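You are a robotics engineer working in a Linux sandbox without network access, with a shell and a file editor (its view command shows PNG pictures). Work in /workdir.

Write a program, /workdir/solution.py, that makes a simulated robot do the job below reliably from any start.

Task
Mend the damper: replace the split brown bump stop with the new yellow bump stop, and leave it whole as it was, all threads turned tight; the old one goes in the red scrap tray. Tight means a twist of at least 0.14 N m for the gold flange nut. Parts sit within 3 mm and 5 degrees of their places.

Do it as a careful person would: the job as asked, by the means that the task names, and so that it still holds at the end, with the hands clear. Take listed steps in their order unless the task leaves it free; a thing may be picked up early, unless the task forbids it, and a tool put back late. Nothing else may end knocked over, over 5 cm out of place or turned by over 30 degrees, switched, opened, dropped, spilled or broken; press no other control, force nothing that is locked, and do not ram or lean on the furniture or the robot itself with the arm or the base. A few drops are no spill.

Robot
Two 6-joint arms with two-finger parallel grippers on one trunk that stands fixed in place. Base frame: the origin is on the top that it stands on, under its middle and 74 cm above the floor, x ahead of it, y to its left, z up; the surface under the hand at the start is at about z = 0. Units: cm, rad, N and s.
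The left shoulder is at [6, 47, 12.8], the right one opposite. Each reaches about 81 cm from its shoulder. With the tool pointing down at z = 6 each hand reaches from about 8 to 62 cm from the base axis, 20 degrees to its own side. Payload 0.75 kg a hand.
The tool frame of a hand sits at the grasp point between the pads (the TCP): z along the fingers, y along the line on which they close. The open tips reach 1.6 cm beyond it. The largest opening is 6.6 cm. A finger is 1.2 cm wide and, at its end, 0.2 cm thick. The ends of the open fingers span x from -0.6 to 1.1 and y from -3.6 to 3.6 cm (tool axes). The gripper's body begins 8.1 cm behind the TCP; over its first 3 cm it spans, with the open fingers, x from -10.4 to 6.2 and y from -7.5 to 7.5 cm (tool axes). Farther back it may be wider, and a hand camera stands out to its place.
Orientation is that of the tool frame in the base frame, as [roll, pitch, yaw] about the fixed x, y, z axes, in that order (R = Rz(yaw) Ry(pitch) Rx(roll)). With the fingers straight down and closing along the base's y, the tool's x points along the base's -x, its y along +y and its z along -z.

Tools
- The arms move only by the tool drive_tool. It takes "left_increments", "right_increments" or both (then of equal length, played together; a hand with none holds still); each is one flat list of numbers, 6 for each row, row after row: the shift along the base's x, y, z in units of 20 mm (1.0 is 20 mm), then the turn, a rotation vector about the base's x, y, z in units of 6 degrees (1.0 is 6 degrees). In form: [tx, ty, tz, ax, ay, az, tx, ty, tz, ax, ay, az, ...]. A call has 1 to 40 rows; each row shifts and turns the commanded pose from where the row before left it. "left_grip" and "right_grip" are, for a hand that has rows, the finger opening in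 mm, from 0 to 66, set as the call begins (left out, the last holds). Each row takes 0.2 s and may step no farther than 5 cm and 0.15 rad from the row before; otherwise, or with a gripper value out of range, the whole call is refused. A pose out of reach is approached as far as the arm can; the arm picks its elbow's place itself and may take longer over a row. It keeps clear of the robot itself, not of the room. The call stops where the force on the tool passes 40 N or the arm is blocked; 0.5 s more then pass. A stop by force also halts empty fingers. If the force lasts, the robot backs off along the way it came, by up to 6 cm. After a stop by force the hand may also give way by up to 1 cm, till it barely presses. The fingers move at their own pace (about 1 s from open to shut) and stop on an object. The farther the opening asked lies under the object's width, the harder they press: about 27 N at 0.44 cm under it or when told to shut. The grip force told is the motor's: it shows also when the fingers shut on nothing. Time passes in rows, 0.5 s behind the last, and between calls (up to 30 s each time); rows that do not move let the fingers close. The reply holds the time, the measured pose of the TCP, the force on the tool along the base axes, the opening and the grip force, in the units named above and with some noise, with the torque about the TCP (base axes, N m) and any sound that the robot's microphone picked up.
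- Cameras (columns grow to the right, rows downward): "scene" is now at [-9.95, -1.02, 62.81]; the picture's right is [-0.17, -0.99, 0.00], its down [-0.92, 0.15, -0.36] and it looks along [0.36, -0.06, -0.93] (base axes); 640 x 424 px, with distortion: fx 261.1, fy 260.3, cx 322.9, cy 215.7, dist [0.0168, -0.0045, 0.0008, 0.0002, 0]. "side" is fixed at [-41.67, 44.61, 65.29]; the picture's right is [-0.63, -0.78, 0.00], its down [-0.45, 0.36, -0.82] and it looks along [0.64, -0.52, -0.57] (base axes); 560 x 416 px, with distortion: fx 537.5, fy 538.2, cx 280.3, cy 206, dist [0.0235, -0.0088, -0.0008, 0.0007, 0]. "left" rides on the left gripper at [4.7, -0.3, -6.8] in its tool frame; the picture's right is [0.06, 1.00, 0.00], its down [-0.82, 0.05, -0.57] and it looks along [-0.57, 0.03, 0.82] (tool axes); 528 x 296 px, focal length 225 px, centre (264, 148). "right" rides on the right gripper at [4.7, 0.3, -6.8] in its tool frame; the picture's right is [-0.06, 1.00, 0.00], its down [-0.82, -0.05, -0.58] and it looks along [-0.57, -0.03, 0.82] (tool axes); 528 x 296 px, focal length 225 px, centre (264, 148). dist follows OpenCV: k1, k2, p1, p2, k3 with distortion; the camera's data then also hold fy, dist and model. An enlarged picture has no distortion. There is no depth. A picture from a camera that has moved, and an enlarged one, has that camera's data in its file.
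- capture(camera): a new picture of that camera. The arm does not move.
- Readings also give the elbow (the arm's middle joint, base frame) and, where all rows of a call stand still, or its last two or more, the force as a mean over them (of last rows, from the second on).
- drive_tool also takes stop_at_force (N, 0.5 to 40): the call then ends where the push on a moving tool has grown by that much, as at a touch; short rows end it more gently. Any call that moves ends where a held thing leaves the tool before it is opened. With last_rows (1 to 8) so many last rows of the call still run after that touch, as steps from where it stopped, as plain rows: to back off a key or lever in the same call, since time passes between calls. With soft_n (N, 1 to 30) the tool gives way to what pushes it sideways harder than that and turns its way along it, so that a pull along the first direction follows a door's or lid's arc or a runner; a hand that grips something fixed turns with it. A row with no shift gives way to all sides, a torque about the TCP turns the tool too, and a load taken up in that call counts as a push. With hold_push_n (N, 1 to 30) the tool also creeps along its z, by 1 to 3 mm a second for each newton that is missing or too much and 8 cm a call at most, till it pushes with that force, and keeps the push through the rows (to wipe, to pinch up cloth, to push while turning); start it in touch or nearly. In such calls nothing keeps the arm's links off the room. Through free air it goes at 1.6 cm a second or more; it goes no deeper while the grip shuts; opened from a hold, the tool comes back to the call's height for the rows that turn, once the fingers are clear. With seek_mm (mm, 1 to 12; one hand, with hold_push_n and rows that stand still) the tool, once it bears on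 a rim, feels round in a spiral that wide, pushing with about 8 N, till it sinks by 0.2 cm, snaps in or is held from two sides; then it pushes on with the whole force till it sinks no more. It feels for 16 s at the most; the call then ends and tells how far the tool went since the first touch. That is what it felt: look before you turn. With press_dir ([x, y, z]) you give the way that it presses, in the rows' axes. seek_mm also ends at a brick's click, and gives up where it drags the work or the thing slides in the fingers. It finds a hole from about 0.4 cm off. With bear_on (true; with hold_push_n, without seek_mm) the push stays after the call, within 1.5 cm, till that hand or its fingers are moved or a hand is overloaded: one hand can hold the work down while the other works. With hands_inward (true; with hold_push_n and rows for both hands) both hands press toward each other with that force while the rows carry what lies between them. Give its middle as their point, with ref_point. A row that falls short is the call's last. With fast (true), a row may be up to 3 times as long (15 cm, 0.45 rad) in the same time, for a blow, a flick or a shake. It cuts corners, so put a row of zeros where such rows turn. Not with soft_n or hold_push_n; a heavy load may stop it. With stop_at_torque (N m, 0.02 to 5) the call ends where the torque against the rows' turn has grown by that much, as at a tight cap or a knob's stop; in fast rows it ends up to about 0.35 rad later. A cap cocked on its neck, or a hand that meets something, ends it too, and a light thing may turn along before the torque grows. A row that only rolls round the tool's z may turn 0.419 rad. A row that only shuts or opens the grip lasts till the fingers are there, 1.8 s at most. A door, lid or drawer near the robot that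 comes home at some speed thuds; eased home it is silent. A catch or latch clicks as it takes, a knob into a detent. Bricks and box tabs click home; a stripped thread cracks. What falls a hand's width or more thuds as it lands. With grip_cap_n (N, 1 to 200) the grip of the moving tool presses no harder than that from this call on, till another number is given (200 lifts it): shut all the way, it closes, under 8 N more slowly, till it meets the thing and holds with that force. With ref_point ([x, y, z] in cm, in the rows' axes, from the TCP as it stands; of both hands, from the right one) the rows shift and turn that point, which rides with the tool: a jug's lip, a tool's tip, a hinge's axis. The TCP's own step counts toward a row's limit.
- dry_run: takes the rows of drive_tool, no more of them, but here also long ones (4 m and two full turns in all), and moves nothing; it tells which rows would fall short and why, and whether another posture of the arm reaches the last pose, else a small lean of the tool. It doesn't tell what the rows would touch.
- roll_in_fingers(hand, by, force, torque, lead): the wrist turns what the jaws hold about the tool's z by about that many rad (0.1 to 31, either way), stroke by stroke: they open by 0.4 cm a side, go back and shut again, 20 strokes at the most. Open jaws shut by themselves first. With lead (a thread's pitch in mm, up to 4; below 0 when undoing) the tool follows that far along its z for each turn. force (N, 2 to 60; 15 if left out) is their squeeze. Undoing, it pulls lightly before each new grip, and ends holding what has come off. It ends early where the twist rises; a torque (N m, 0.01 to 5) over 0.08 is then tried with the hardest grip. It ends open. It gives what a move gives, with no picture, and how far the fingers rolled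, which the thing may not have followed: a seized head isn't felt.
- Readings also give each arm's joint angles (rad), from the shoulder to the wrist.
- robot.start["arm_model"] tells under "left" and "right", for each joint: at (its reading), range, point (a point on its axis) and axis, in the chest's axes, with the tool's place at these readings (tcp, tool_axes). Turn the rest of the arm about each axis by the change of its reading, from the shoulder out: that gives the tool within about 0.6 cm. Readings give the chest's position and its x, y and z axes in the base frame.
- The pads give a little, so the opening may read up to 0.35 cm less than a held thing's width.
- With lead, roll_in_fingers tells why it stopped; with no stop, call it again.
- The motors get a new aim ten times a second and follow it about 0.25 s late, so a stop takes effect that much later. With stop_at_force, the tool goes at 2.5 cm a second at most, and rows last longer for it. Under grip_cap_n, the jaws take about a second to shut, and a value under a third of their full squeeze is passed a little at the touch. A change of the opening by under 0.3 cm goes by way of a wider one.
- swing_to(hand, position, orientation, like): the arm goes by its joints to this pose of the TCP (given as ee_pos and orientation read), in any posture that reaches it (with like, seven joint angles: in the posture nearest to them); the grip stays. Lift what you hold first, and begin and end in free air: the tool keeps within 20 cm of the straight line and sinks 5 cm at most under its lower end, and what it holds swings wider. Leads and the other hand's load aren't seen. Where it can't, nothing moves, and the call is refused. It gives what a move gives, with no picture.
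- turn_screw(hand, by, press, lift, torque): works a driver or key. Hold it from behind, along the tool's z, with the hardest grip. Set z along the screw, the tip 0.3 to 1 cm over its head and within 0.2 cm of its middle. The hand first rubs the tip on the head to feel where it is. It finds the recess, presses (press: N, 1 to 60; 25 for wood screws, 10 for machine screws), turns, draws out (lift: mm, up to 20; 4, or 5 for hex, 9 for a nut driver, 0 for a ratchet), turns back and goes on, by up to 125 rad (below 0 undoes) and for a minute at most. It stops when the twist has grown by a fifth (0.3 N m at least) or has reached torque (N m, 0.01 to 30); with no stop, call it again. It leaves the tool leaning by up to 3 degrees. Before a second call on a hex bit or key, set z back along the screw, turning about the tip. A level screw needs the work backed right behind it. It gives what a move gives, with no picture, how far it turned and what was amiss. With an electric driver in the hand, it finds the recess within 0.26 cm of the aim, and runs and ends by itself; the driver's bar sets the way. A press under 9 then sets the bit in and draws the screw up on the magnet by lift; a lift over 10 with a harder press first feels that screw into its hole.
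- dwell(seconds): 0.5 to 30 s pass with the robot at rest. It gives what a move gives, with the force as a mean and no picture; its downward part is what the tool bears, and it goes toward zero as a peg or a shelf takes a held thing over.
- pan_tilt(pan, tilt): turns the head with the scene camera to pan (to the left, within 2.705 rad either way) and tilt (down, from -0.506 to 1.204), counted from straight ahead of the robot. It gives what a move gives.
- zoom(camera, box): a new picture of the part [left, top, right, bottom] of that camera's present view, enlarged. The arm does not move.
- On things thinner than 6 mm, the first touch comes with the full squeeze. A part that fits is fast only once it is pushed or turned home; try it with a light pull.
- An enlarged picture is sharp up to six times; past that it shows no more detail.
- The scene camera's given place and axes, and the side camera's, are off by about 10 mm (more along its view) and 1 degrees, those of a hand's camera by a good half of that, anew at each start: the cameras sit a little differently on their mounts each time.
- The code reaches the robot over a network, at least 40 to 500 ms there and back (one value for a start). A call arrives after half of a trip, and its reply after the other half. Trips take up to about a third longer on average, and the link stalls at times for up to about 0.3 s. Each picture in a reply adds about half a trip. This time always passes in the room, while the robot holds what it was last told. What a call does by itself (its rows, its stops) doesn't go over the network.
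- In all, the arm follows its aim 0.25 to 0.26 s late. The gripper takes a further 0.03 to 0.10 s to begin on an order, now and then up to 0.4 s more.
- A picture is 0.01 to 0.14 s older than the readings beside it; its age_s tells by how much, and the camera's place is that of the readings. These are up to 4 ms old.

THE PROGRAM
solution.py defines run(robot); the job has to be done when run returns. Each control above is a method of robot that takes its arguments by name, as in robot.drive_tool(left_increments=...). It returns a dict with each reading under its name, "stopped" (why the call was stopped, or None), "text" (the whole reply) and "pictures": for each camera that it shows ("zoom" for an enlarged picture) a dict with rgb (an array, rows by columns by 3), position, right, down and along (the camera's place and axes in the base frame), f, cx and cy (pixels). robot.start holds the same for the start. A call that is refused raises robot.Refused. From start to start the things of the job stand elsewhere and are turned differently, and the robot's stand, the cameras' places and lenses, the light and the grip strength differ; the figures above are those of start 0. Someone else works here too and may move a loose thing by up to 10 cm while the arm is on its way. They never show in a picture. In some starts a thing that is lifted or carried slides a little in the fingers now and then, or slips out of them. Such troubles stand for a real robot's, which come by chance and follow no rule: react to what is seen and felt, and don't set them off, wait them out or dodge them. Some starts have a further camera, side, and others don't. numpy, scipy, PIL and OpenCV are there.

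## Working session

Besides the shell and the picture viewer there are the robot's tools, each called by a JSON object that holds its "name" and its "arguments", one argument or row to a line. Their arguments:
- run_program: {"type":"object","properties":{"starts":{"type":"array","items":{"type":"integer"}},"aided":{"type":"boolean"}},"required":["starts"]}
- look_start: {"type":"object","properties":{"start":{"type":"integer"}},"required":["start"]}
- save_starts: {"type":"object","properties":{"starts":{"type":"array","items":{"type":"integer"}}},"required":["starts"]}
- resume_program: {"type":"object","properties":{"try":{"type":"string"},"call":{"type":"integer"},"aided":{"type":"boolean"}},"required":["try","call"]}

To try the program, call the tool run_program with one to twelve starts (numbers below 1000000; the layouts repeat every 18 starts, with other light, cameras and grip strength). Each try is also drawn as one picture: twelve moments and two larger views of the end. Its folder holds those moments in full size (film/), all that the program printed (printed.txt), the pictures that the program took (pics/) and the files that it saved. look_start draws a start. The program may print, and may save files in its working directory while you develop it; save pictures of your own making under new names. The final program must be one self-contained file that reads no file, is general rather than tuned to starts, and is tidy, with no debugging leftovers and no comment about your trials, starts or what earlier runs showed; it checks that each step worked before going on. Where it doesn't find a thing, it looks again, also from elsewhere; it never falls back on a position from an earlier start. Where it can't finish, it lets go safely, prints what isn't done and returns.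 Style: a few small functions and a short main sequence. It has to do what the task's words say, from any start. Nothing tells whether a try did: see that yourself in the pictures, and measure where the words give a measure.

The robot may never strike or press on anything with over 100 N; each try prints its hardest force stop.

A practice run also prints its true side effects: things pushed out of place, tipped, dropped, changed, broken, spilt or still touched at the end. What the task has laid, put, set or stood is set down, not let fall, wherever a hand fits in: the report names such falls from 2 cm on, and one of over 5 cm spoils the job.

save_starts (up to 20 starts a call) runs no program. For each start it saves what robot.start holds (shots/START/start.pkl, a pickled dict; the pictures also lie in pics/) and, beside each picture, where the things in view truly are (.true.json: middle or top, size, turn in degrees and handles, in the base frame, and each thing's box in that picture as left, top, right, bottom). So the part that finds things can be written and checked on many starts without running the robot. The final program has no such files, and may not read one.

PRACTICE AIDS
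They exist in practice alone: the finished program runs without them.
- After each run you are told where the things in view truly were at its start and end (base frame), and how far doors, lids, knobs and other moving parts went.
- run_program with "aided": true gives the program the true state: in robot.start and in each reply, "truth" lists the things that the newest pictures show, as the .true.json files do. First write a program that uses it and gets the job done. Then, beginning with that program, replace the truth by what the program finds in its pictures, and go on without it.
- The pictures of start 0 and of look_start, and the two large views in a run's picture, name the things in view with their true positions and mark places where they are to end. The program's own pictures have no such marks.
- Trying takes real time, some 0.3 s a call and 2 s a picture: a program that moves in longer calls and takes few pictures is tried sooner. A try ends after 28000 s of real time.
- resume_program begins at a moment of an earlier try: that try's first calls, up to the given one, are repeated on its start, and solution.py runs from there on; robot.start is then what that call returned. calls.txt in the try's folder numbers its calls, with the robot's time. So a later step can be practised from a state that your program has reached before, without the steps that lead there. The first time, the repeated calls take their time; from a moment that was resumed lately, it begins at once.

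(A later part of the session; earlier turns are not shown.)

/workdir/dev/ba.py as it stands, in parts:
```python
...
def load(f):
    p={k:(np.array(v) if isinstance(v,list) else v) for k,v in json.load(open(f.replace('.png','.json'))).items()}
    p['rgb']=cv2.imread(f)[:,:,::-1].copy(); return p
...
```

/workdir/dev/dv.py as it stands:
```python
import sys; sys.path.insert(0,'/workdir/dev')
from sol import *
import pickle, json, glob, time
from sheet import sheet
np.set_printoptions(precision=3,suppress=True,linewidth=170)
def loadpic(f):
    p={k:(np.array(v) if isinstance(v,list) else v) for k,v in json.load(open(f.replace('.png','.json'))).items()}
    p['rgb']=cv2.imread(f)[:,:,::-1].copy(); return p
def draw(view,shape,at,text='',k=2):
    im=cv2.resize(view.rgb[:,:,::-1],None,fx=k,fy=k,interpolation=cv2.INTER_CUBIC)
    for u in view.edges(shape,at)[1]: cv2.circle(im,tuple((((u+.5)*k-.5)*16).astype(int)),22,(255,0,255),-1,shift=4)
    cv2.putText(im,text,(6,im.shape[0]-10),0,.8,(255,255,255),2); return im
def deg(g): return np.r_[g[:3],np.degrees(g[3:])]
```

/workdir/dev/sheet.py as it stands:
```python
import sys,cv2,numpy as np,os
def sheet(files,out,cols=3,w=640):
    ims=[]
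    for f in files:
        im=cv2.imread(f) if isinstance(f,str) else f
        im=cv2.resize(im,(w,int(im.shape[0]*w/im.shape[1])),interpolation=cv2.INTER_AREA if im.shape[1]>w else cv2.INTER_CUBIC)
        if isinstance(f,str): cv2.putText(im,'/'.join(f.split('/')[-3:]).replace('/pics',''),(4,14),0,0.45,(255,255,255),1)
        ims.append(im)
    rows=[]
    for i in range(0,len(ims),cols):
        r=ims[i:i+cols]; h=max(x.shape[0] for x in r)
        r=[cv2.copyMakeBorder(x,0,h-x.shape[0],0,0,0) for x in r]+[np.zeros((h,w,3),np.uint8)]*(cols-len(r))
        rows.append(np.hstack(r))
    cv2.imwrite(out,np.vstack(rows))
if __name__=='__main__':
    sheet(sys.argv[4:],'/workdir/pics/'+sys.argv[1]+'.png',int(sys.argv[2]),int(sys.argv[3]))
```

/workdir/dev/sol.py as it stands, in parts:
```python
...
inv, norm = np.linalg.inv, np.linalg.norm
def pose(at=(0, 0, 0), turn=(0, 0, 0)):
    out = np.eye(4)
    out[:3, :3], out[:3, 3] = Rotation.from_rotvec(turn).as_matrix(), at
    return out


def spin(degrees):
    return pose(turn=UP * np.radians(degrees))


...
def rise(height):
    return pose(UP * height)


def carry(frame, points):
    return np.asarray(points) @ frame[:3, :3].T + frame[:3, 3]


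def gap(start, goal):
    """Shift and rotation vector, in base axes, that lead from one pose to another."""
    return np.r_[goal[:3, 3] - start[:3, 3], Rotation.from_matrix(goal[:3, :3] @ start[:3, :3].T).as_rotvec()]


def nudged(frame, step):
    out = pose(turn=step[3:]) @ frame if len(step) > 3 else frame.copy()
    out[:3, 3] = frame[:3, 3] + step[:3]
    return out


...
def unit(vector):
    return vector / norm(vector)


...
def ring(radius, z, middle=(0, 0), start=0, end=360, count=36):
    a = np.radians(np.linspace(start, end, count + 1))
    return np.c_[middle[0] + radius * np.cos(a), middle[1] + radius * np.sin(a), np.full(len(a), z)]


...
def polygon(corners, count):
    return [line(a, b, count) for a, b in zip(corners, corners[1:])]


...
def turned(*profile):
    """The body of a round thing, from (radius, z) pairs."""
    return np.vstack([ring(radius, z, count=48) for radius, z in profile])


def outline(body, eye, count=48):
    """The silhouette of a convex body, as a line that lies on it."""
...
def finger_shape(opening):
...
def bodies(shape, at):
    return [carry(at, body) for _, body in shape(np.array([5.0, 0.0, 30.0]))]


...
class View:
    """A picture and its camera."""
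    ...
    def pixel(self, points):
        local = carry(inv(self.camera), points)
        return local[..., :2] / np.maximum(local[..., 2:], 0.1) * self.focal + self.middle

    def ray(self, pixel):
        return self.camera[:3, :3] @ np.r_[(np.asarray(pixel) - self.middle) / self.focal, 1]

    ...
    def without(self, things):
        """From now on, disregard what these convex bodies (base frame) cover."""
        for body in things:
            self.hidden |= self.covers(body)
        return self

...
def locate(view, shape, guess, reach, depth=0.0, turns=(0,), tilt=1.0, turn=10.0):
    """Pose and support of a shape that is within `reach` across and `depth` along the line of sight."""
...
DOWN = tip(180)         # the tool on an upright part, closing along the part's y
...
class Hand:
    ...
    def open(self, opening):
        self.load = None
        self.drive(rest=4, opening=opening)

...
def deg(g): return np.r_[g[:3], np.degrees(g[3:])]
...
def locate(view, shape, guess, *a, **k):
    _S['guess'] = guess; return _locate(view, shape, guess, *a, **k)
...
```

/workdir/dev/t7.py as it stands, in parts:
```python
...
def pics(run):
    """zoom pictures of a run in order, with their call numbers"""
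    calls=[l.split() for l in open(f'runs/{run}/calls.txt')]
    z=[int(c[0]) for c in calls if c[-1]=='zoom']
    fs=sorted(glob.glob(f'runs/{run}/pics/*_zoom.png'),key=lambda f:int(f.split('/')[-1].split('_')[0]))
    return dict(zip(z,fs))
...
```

```bash
cd /workdir && grep -B1 'check_load' runs/021_start4/trace.txt runs/021_start7/trace.txt | grep -A1 nut_s | cut -c1-170
```

```text
runs/021_start4/trace.txt-[88 174s]    fit31 nut_s 0.78 [-0.23 -0.22 -0.34 -0.07  0.21 -0.21]
runs/021_start4/trace.txt:[88 174s]    check_load  True [ 0.36 -0.04 -2.45 -0.1  -0.31 -0.2 ]
--
runs/021_start4/trace.txt-[90 177s]    fit32 nut_s 0.69 [-0.08  0.01 -0.03 -0.08  0.22  0.07]
runs/021_start4/trace.txt:[90 177s]    check_load  True [ 0.4  -0.11 -2.48 -0.2  -0.53 -0.12]
--
runs/021_start4/trace.txt-[272 499s]    fit101 nut_s 1.00 [-0.32  0.14  0.2  -0.07 -0.18  0.12]
runs/021_start4/trace.txt:[272 499s]    check_load  True [  -0.4     0.01   -1.93    0.67   -0.62 -179.91]
--
runs/021_start4/trace.txt-[279 510s]    fit102 nut_s 1.00 [-0.01 -0.11 -0.11 -0.09 -0.04 -0.18]
runs/021_start4/trace.txt:[279 510s]    check_load  True [ -0.33  -0.07  -2.04  -0.81   0.68 179.9 ]
--
runs/021_start4/trace.txt-[281 512s]    fit103 nut_s 0.95 [ 0.02 -0.07 -0.08 -0.18 -0.07  0.04]
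runs/021_start4/trace.txt:[281 512s]    check_load  True [ -0.27  -0.1   -2.12  -1.09   0.8  179.93]
--
runs/021_start4/trace.txt-[310 570s]    fit117 nut_s 0.96 [ 0.01 -0.05  0.07  0.01  0.01 -0.24]
runs/021_start4/trace.txt:[310 570s]    check_load  True [ 0.06  0.03 -1.86 -0.01  0.03 -0.27]
--
runs/021_start4/trace.txt-[320 583s]    fit119 nut_s 0.82 [-0.19 -0.1  -0.06  0.19 -0.22 -0.14]
runs/021_start4/trace.txt:[320 583s]    check_load  True [ 0.25 -0.07 -1.92  0.07  0.31 -0.41]
--
runs/021_start7/trace.txt-[107 192s]    fit33 nut_s 0.79 [-0.27 -0.07 -0.32 -0.08  0.26 -0.39]
runs/021_start7/trace.txt:[107 192s]    check_load  True [ 0.31 -0.14 -2.43 -0.04 -0.36 -0.39]
--
runs/021_start7/trace.txt-[109 195s]    fit34 nut_s 0.67 [ 0.03 -0.01  0.02 -0.08  0.19 -0.36]
runs/021_start7/trace.txt:[109 195s]    check_load  True [ 0.28 -0.11 -2.42 -0.11 -0.55 -0.75]
--
runs/021_start7/trace.txt-[345 597s]    fit138 nut_s 0.98 [-0.17  0.17  0.15  0.03  0.08  0.34]
runs/021_start7/trace.txt:[345 597s]    check_load  True [-0.12  0.11 -1.84  0.02  0.01 60.24]
--
runs/021_start7/trace.txt-[352 607s]    fit140 nut_s 0.74 [-0.41 -0.21 -0.4  -0.13  0.23 -4.16]
runs/021_start7/trace.txt:[352 607s]    check_load  True [ 0.27 -0.16 -2.22 -0.14 -0.32 56.09]
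--
runs/021_start7/trace.txt-[359 617s]    fit141 nut_s 0.75 [ 0.   -0.02 -0.17 -0.26  0.11  3.31]
runs/021_start7/trace.txt:[359 617s]    check_load  True [ 0.29 -0.15 -2.39 -0.37 -0.53 59.39]
--
runs/021_start7/trace.txt-[361 620s]    fit142 nut_s 0.75 [ 0.02 -0.01  0.08 -0.09  0.2  -0.33]
runs/021_start7/trace.txt:[361 620s]    check_load  True [ 0.28 -0.13 -2.31 -0.53 -0.68 59.06]
--
runs/021_start7/trace.txt-[393 682s]    fit156 nut_s 1.00 [-0.03 -0.01 -0.06  0.08 -0.07  0.24]
runs/021_start7/trace.txt:[393 682s]    check_load  True [-0.16  0.01 -1.99  2.94  4.37 60.24]
--
runs/021_start7/trace.txt-[395 685s]    fit157 nut_s 0.98 [-0.02  0.    0.02  0.05  0.07 -0.51]
runs/021_start7/trace.txt:[395 685s]    check_load  True [-0.18  0.01 -1.97  2.97  4.43 59.73]
--
runs/021_start7/trace.txt-[417 723s]    fit167 nut_s 0.98 [-0.14  0.03  0.05 -0.   -0.14  0.19]
runs/021_start7/trace.txt:[417 723s]    check_load  True [-0.16  0.07 -1.96  0.22 -0.15 60.45]
--
runs/021_start7/trace.txt-[427 737s]    fit169 nut_s 0.77 [-0.33 -0.21 -0.41 -0.16  0.24 -4.26]
runs/021_start7/trace.txt:[427 737s]    check_load  True [ 0.2  -0.13 -2.35  0.08 -0.5  56.2 ]
```

```bash
cd /workdir && python3 dev/sheet.py a 3 528 runs/021_start7/fit_{138,140,141,167,169,033}.jpg runs/021_start4/fit_{031,101,119}.jpg; grep -n -B3 'TROUBLE in tray_floor' runs/021_start7/trace.txt; sed -n '/> set_down left/,$p' runs/021_start7/trace.txt | grep -m1 'tray_ '
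```

```text
117-[159 290s]    close_on brown stop  4.48 30.8 [ 0.02 -0.01 -4.64 -0.36  0.01  0.23]
118-[160 295s]    choose_rest left  [19.25 18.88 -0.12] h-0 s1 tool [19.31 18.85  4.51  0.49  1.03 -0.23]
119-[162 299s]    fit54 tray_ 0.00 [-33.16  -0.23   0.41   0.02   0.2    0.9 ]
120:[162 299s] TROUBLE in tray_floor left the tray is not where it should be
[203 374s]    fit76 tray_ 1.00 [-0.56  0.27 -0.25  0.02  0.08  1.04]
```

View /workdir/pics/a.png

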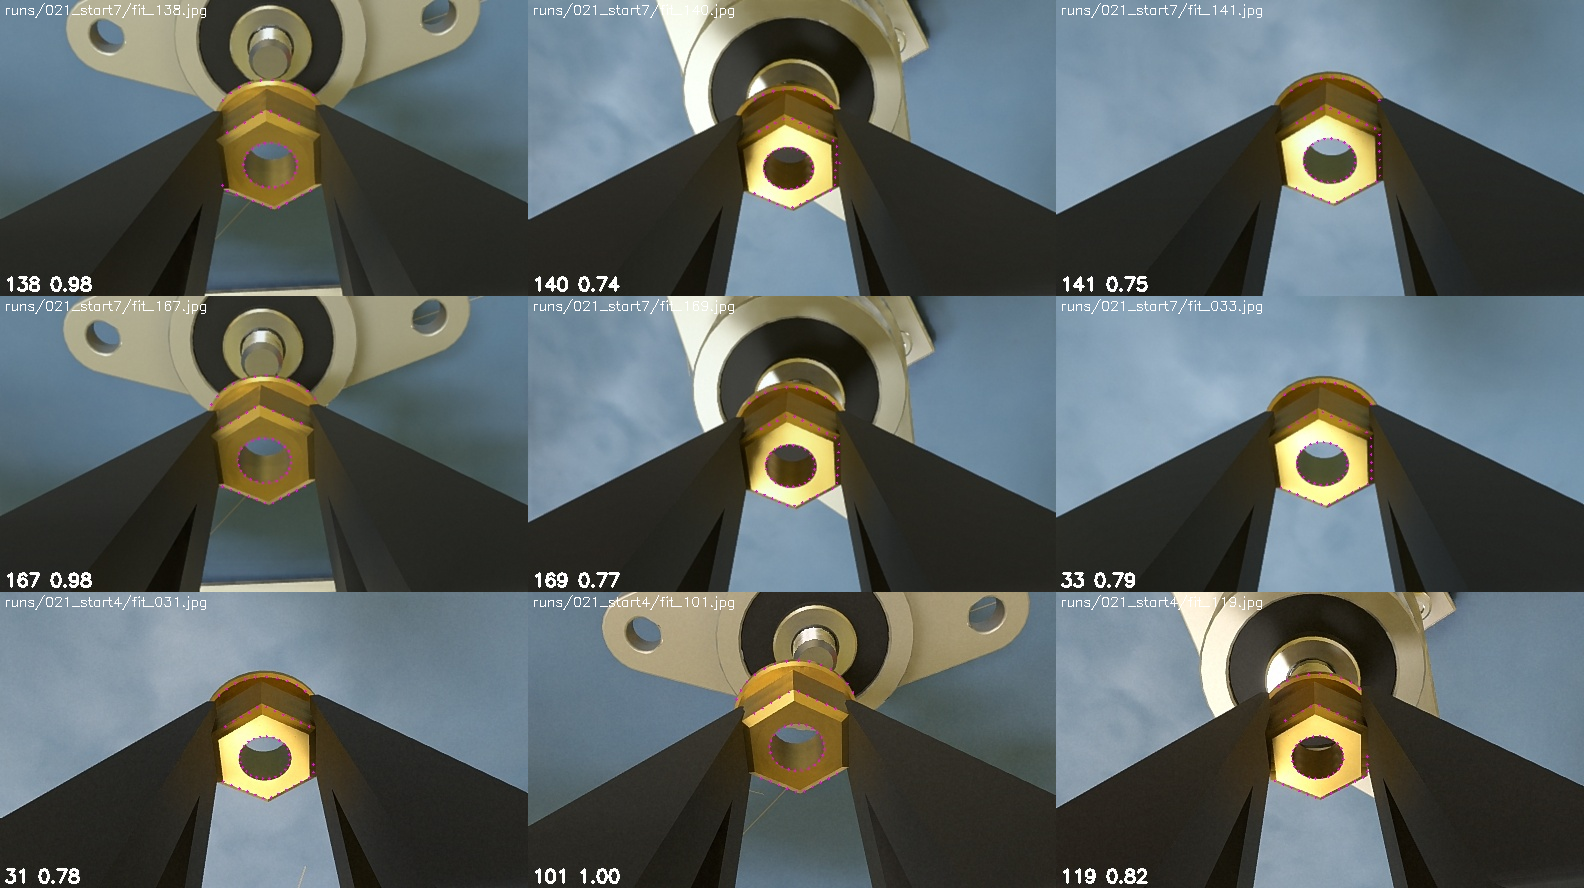

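```bash
cd /workdir && cat > dev/t8.py <<'EOF'
from t7 import *
P7=pics('021_start7'); P4=pics('021_start4')
fs=[P7[345],P7[352],P7[359],P4[272],P4[320],P7[320]]
ims=[]
for f in fs:
    im=cv2.imread(f)[50:230,174:354]; ims.append(cv2.resize(im,None,fx=3,fy=3,interpolation=cv2.INTER_CUBIC))
cv2.imwrite('pics/a.png',np.vstack([np.hstack(ims[:3]),np.hstack(ims[3:])]))
print(fs); print(open(fs[0].replace('.png','.json')).read())
EOF
python3 dev/t8.py
```

```text
['runs/021_start7/pics/392_zoom.png', 'runs/021_start7/pics/400_zoom.png', 'runs/021_start7/pics/407_zoom.png', 'runs/021_start4/pics/317_zoom.png', 'runs/021_start4/pics/368_zoom.png', 'runs/021_start7/pics/366_zoom.png']
{"position": [13.2, -4.36, 23.2], "right": [0.0686, 0.9971, 0.0334], "down": [0.7999, -0.075, 0.5954], "along": [0.5962, -0.0141, -0.8028], "f": 528.6, "cx": 282.8, "cy": 183.2, "age_s": 0.046}
```

View /workdir/pics/a.png

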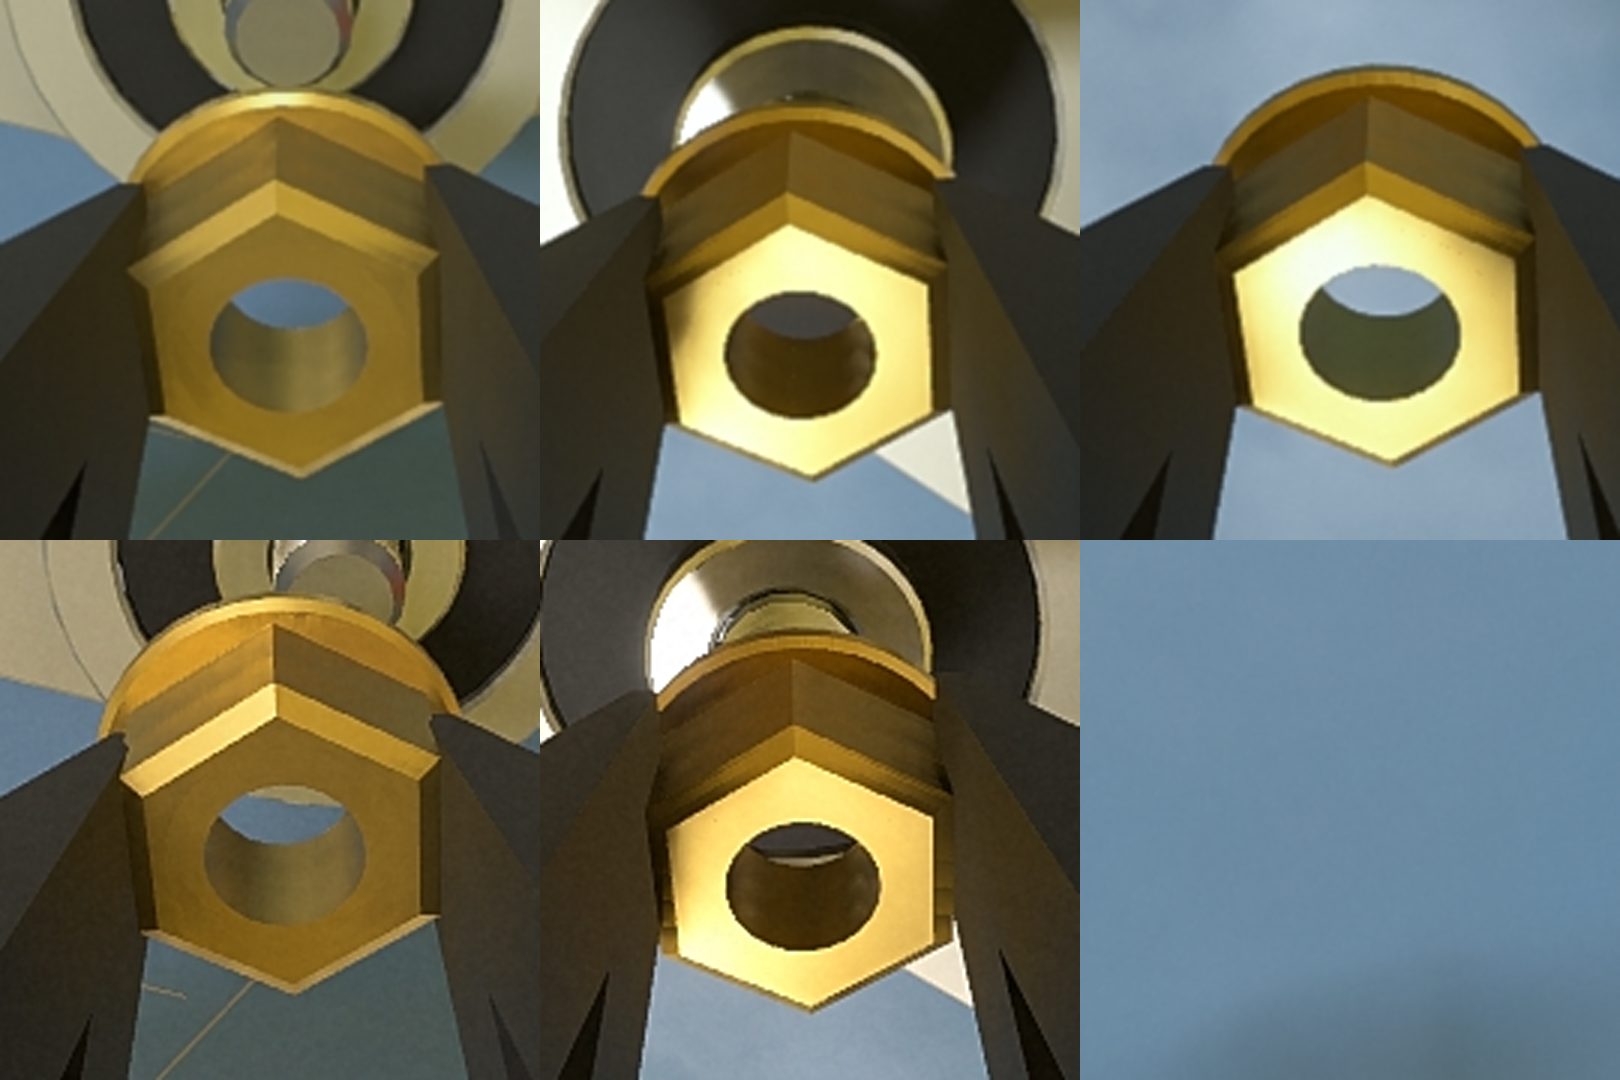

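```bash
cd /workdir && cat > dev/t9.py <<'EOF'
from t7 import *
P7=pics('021_start7'); P4=pics('021_start4')
data=[(P7[345],(0,0),[(277,213),(421,274),(425,403),(301,470),(166,416),(148,288)],[(276,181),(439,257),(441,402),(302,478),(149,415),(127,271)],(277,117),(283,91),(283,107),(210,368,278,413)),
      (P4[272],(0,540),[(277,716),(419,779),(420,915),(294,985),(160,931),(143,796)],[(275,684),(438,762),(440,916),(295,993),(146,936),(122,778)],(273,622),(280,597),(280,612),(204,367,786,926))]
for f,off,top,low,base,sil,fl,bore in data:
    v=View(loadpic(f)); px=lambda p:(np.array(p,float)-off+.5)/3-.5+[174,50]
    g=pose(v.eye+unit(v.ray(px(top).mean(0)))*9.5)@spin(np.degrees(np.arctan2(-v.camera[1,2],-v.camera[0,2])))
    def res(p):
        at=nudged(g,p[:6]); Rt,h,zb,rs,zf,rb=p[6:]
        t=v.pixel(carry(at,ring(Rt,1.1,count=6,end=-360)[:6])); l=v.pixel(carry(at,ring(.981,1.1-h,count=6,end=-360)[:6]))
        b=v.pixel(carry(at,ring(rb,1.1,count=200)))
        s=v.pixel(carry(at,ring(rs,0.0,count=200)))[:,1].min(); f2=v.pixel(carry(at,ring(zf,zb,count=200)))[:,1].min()
        return np.r_[(t-px(top)).ravel(),(l-px(low)).ravel(),v.pixel(carry(at,(.981,0,zb)))-px(base),s-px(sil)[1],f2-px(fl)[1],
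           b[:,0].min()-px((bore[0],0))[0],b[:,0].max()-px((bore[1],0))[0],b[:,1].min()-px((0,bore[2]))[1],b[:,1].max()-px((0,bore[3]))[1],100*p[3:5]]
    r=least_squares(res,np.r_[np.zeros(6),.88,.09,.2,1.1,1.05,.43]); print(r.x,np.abs(r.fun).max(),np.sqrt(np.mean(r.fun**2)))
EOF
python3 dev/t9.py
```

```text
[-0.372  0.031 -0.511  0.009 -0.008  0.007  0.856  0.088  0.237  1.026  1.04   0.444] 0.9286140918237038 0.49285051365914706
[-0.187  0.01  -0.738 -0.01  -0.005  0.116  0.852  0.085  0.171  1.058  1.039  0.446] 1.5871647111015932 0.5496321864982071
```

```bash
cd /workdir && cat > dev/t10.py <<'EOF'
from t7 import *
import sol
def setup(run,start,side='right'):
    class Q: pass
    Q.start=pickle.load(open(f'shots/{start}/start.pkl','rb')); h=Hand(Q,side); P=pics(run)
    k=sorted(P)[1 if side=='right' else 0]; v=View(loadpic(P[k])); tool=v.camera@inv(h.mounting)
    f,s=locate(v,finger_shape(6.6),tool,2.2,2.0,tilt=.6,turn=.6); h.correction=inv(v.camera)@tool@inv(f)@v.camera
    def get(n,opening):
        p=loadpic(P[n]); tool=View(p).camera@inv(h.mounting)
        return View(p,h.correction).without(bodies(finger_shape(opening),tool)),tool
    return get
def variant(k):
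    def shape(eye):
        face=ring(0.86,1.1,count=6); hexa=np.r_[face,ring(.98,1.01,count=6),ring(.98,.2,count=6)]
        flange=turned((1.04,0),(1.1,.06),(1.1,.14),(1.04,.2)); bore=ring(.445,1.1,count=24)
        e=polygon(face,6)+[bore]
        if k==1: e+=[outline(hexa,eye,36)]
        if k==2: e+=polygon(ring(.98,1.01,count=6),6)
        if k==3: return [(e,face),([outline(np.r_[hexa,flange],eye,60)],np.r_[hexa,flange])]
        return [(e,hexa),([outline(flange,eye,48)],flange)]
    return shape
if __name__=='__main__':
  for run,st,groups in (('021_start7',7,[(345,352,359,361),(417,427),(107,109)]),('021_start4',4,[(88,90),(272,279,281),(310,320)])):
    get=setup(run,st)
    for g in groups:
        for n in g:
            v,tool=get(n,1.6); out=[]
            for shape in (nut_shape,variant(0),variant(1),variant(2),variant(3)):
                at,s=locate(v,shape,tool@DOWN@rise(-2.05),.55,.55,(0,),1.1,10); d=deg(gap(np.eye(4),DOWN@inv(tool)@at))
                out.append(f'{s:.2f} {d[0]:5.2f} {d[1]:5.2f} {d[2]:5.2f} {d[5]:4.0f}')
            print(n,' | '.join(out))
        print()
EOF
python3 dev/t10.py
```

```text
345 0.95 -0.13 -0.00 -1.94   -0 | 0.86 -0.06 -0.01 -1.99    0 | 0.84 -0.06 -0.01 -2.00   -0 | 0.84 -0.06 -0.01 -2.01    0 | 0.93 -0.08 -0.02 -1.95    1
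352 0.84  0.12 -0.03 -2.33   -3 | 1.00  0.01 -0.03 -2.13    1 | 0.90 -0.02 -0.02 -2.10    0 | 0.63  0.18 -0.03 -2.36   -4 | 0.93  0.03 -0.02 -2.15    0
359 0.91 -0.10 -0.01 -2.02    1 | 1.00 -0.04 -0.02 -2.05    0 | 0.90 -0.05 -0.01 -2.06    0 | 0.91 -0.04 -0.02 -2.06    0 | 1.00 -0.05 -0.02 -2.05    0
361 0.86  0.14 -0.04 -2.38    0 | 1.00 -0.04 -0.02 -2.06    0 | 0.90 -0.05 -0.01 -2.06    0 | 0.90 -0.04 -0.02 -2.07    0 | 1.00 -0.05 -0.02 -2.05    0

417 0.98 -0.17  0.00 -2.01    0 | 0.89 -0.09 -0.01 -2.07    1 | 0.83 -0.10 -0.01 -2.07    1 | 0.85 -0.09 -0.01 -2.08    1 | 0.86 -0.08 -0.02 -2.08    1
427 0.81  0.09 -0.04 -2.42   -4 | 1.00 -0.06 -0.02 -2.15    1 | 0.92 -0.07 -0.02 -2.15    0 | 0.92 -0.06 -0.02 -2.15    0 | 0.99 -0.06 -0.02 -2.16    1

107 0.88  0.14 -0.04 -2.45   -0 | 1.00 -0.07 -0.02 -2.09   -0 | 0.91 -0.08 -0.02 -2.10   -0 | 0.67  0.11 -0.03 -2.33   -1 | 1.00 -0.07 -0.02 -2.09   -0
109 0.86  0.13 -0.04 -2.44    0 | 0.82  0.14 -0.03 -2.36   -1 | 0.91 -0.08 -0.02 -2.09   -0 | 0.65  0.11 -0.03 -2.33   -1 | 0.82  0.16 -0.04 -2.40   -0

88 0.86  0.21 -0.02 -2.41   -0 | 1.00 -0.01 -0.01 -2.04    0 | 0.90 -0.02 -0.01 -2.04   -0 | 0.89 -0.01 -0.01 -2.05    0 | 1.00 -0.01 -0.01 -2.04    0
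90 0.71  0.22 -0.02 -2.42    1 | 1.00 -0.01 -0.01 -2.04   -0 | 0.90 -0.02 -0.01 -2.04    0 | 0.89 -0.01 -0.01 -2.05    0 | 1.00 -0.02 -0.01 -2.03    0

272 1.00 -0.39 -0.01 -1.93    0 | 1.00 -0.30 -0.01 -2.05    0 | 0.96 -0.31 -0.01 -2.03   -0 | 0.92 -0.32 -0.01 -2.02   -0 | 0.94 -0.30 -0.01 -2.04    0
279 1.00 -0.39  0.00 -1.95    0 | 0.88 -0.33 -0.00 -1.97    0 | 0.90 -0.33 -0.01 -1.99    0 | 0.89 -0.33 -0.00 -1.99    0 | 0.87 -0.33 -0.00 -1.98    0
281 0.98 -0.35 -0.01 -2.02    0 | 0.99 -0.26 -0.01 -2.10    0 | 0.99 -0.29 -0.01 -2.08    1 | 0.94 -0.27 -0.01 -2.10    0 | 0.99 -0.26 -0.01 -2.10    0

310 0.96  0.06 -0.01 -1.89   -0 | 0.96  0.17 -0.01 -2.00   -0 | 0.92  0.11 -0.01 -1.92   -1 | 0.93  0.11 -0.01 -1.92   -1 | 0.94  0.10 -0.01 -1.91   -2
320 0.89  0.12 -0.01 -2.00   -1 | 0.99  0.18 -0.01 -2.02   -0 | 0.91  0.14 -0.01 -1.98   -0 | 0.92  0.15 -0.01 -1.99   -0 | 0.96  0.17 -0.01 -2.01   -0
```

```bash
cd /workdir && python3 dev/sheet.py a 3 528 runs/021_start7/fit_{054,076}.jpg runs/021_start4/fit_$(grep -m1 'tray_ ' runs/021_start4/trace.txt | sed 's/.*fit\([0-9]*\) .*/0\1/').jpg; grep -m1 'tray_ ' runs/021_start4/trace.txt
```

```text
[146 290s]    fit52 tray_ 0.90 [ 0.34  0.81 -0.65  0.06 -0.01 -1.71]
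```

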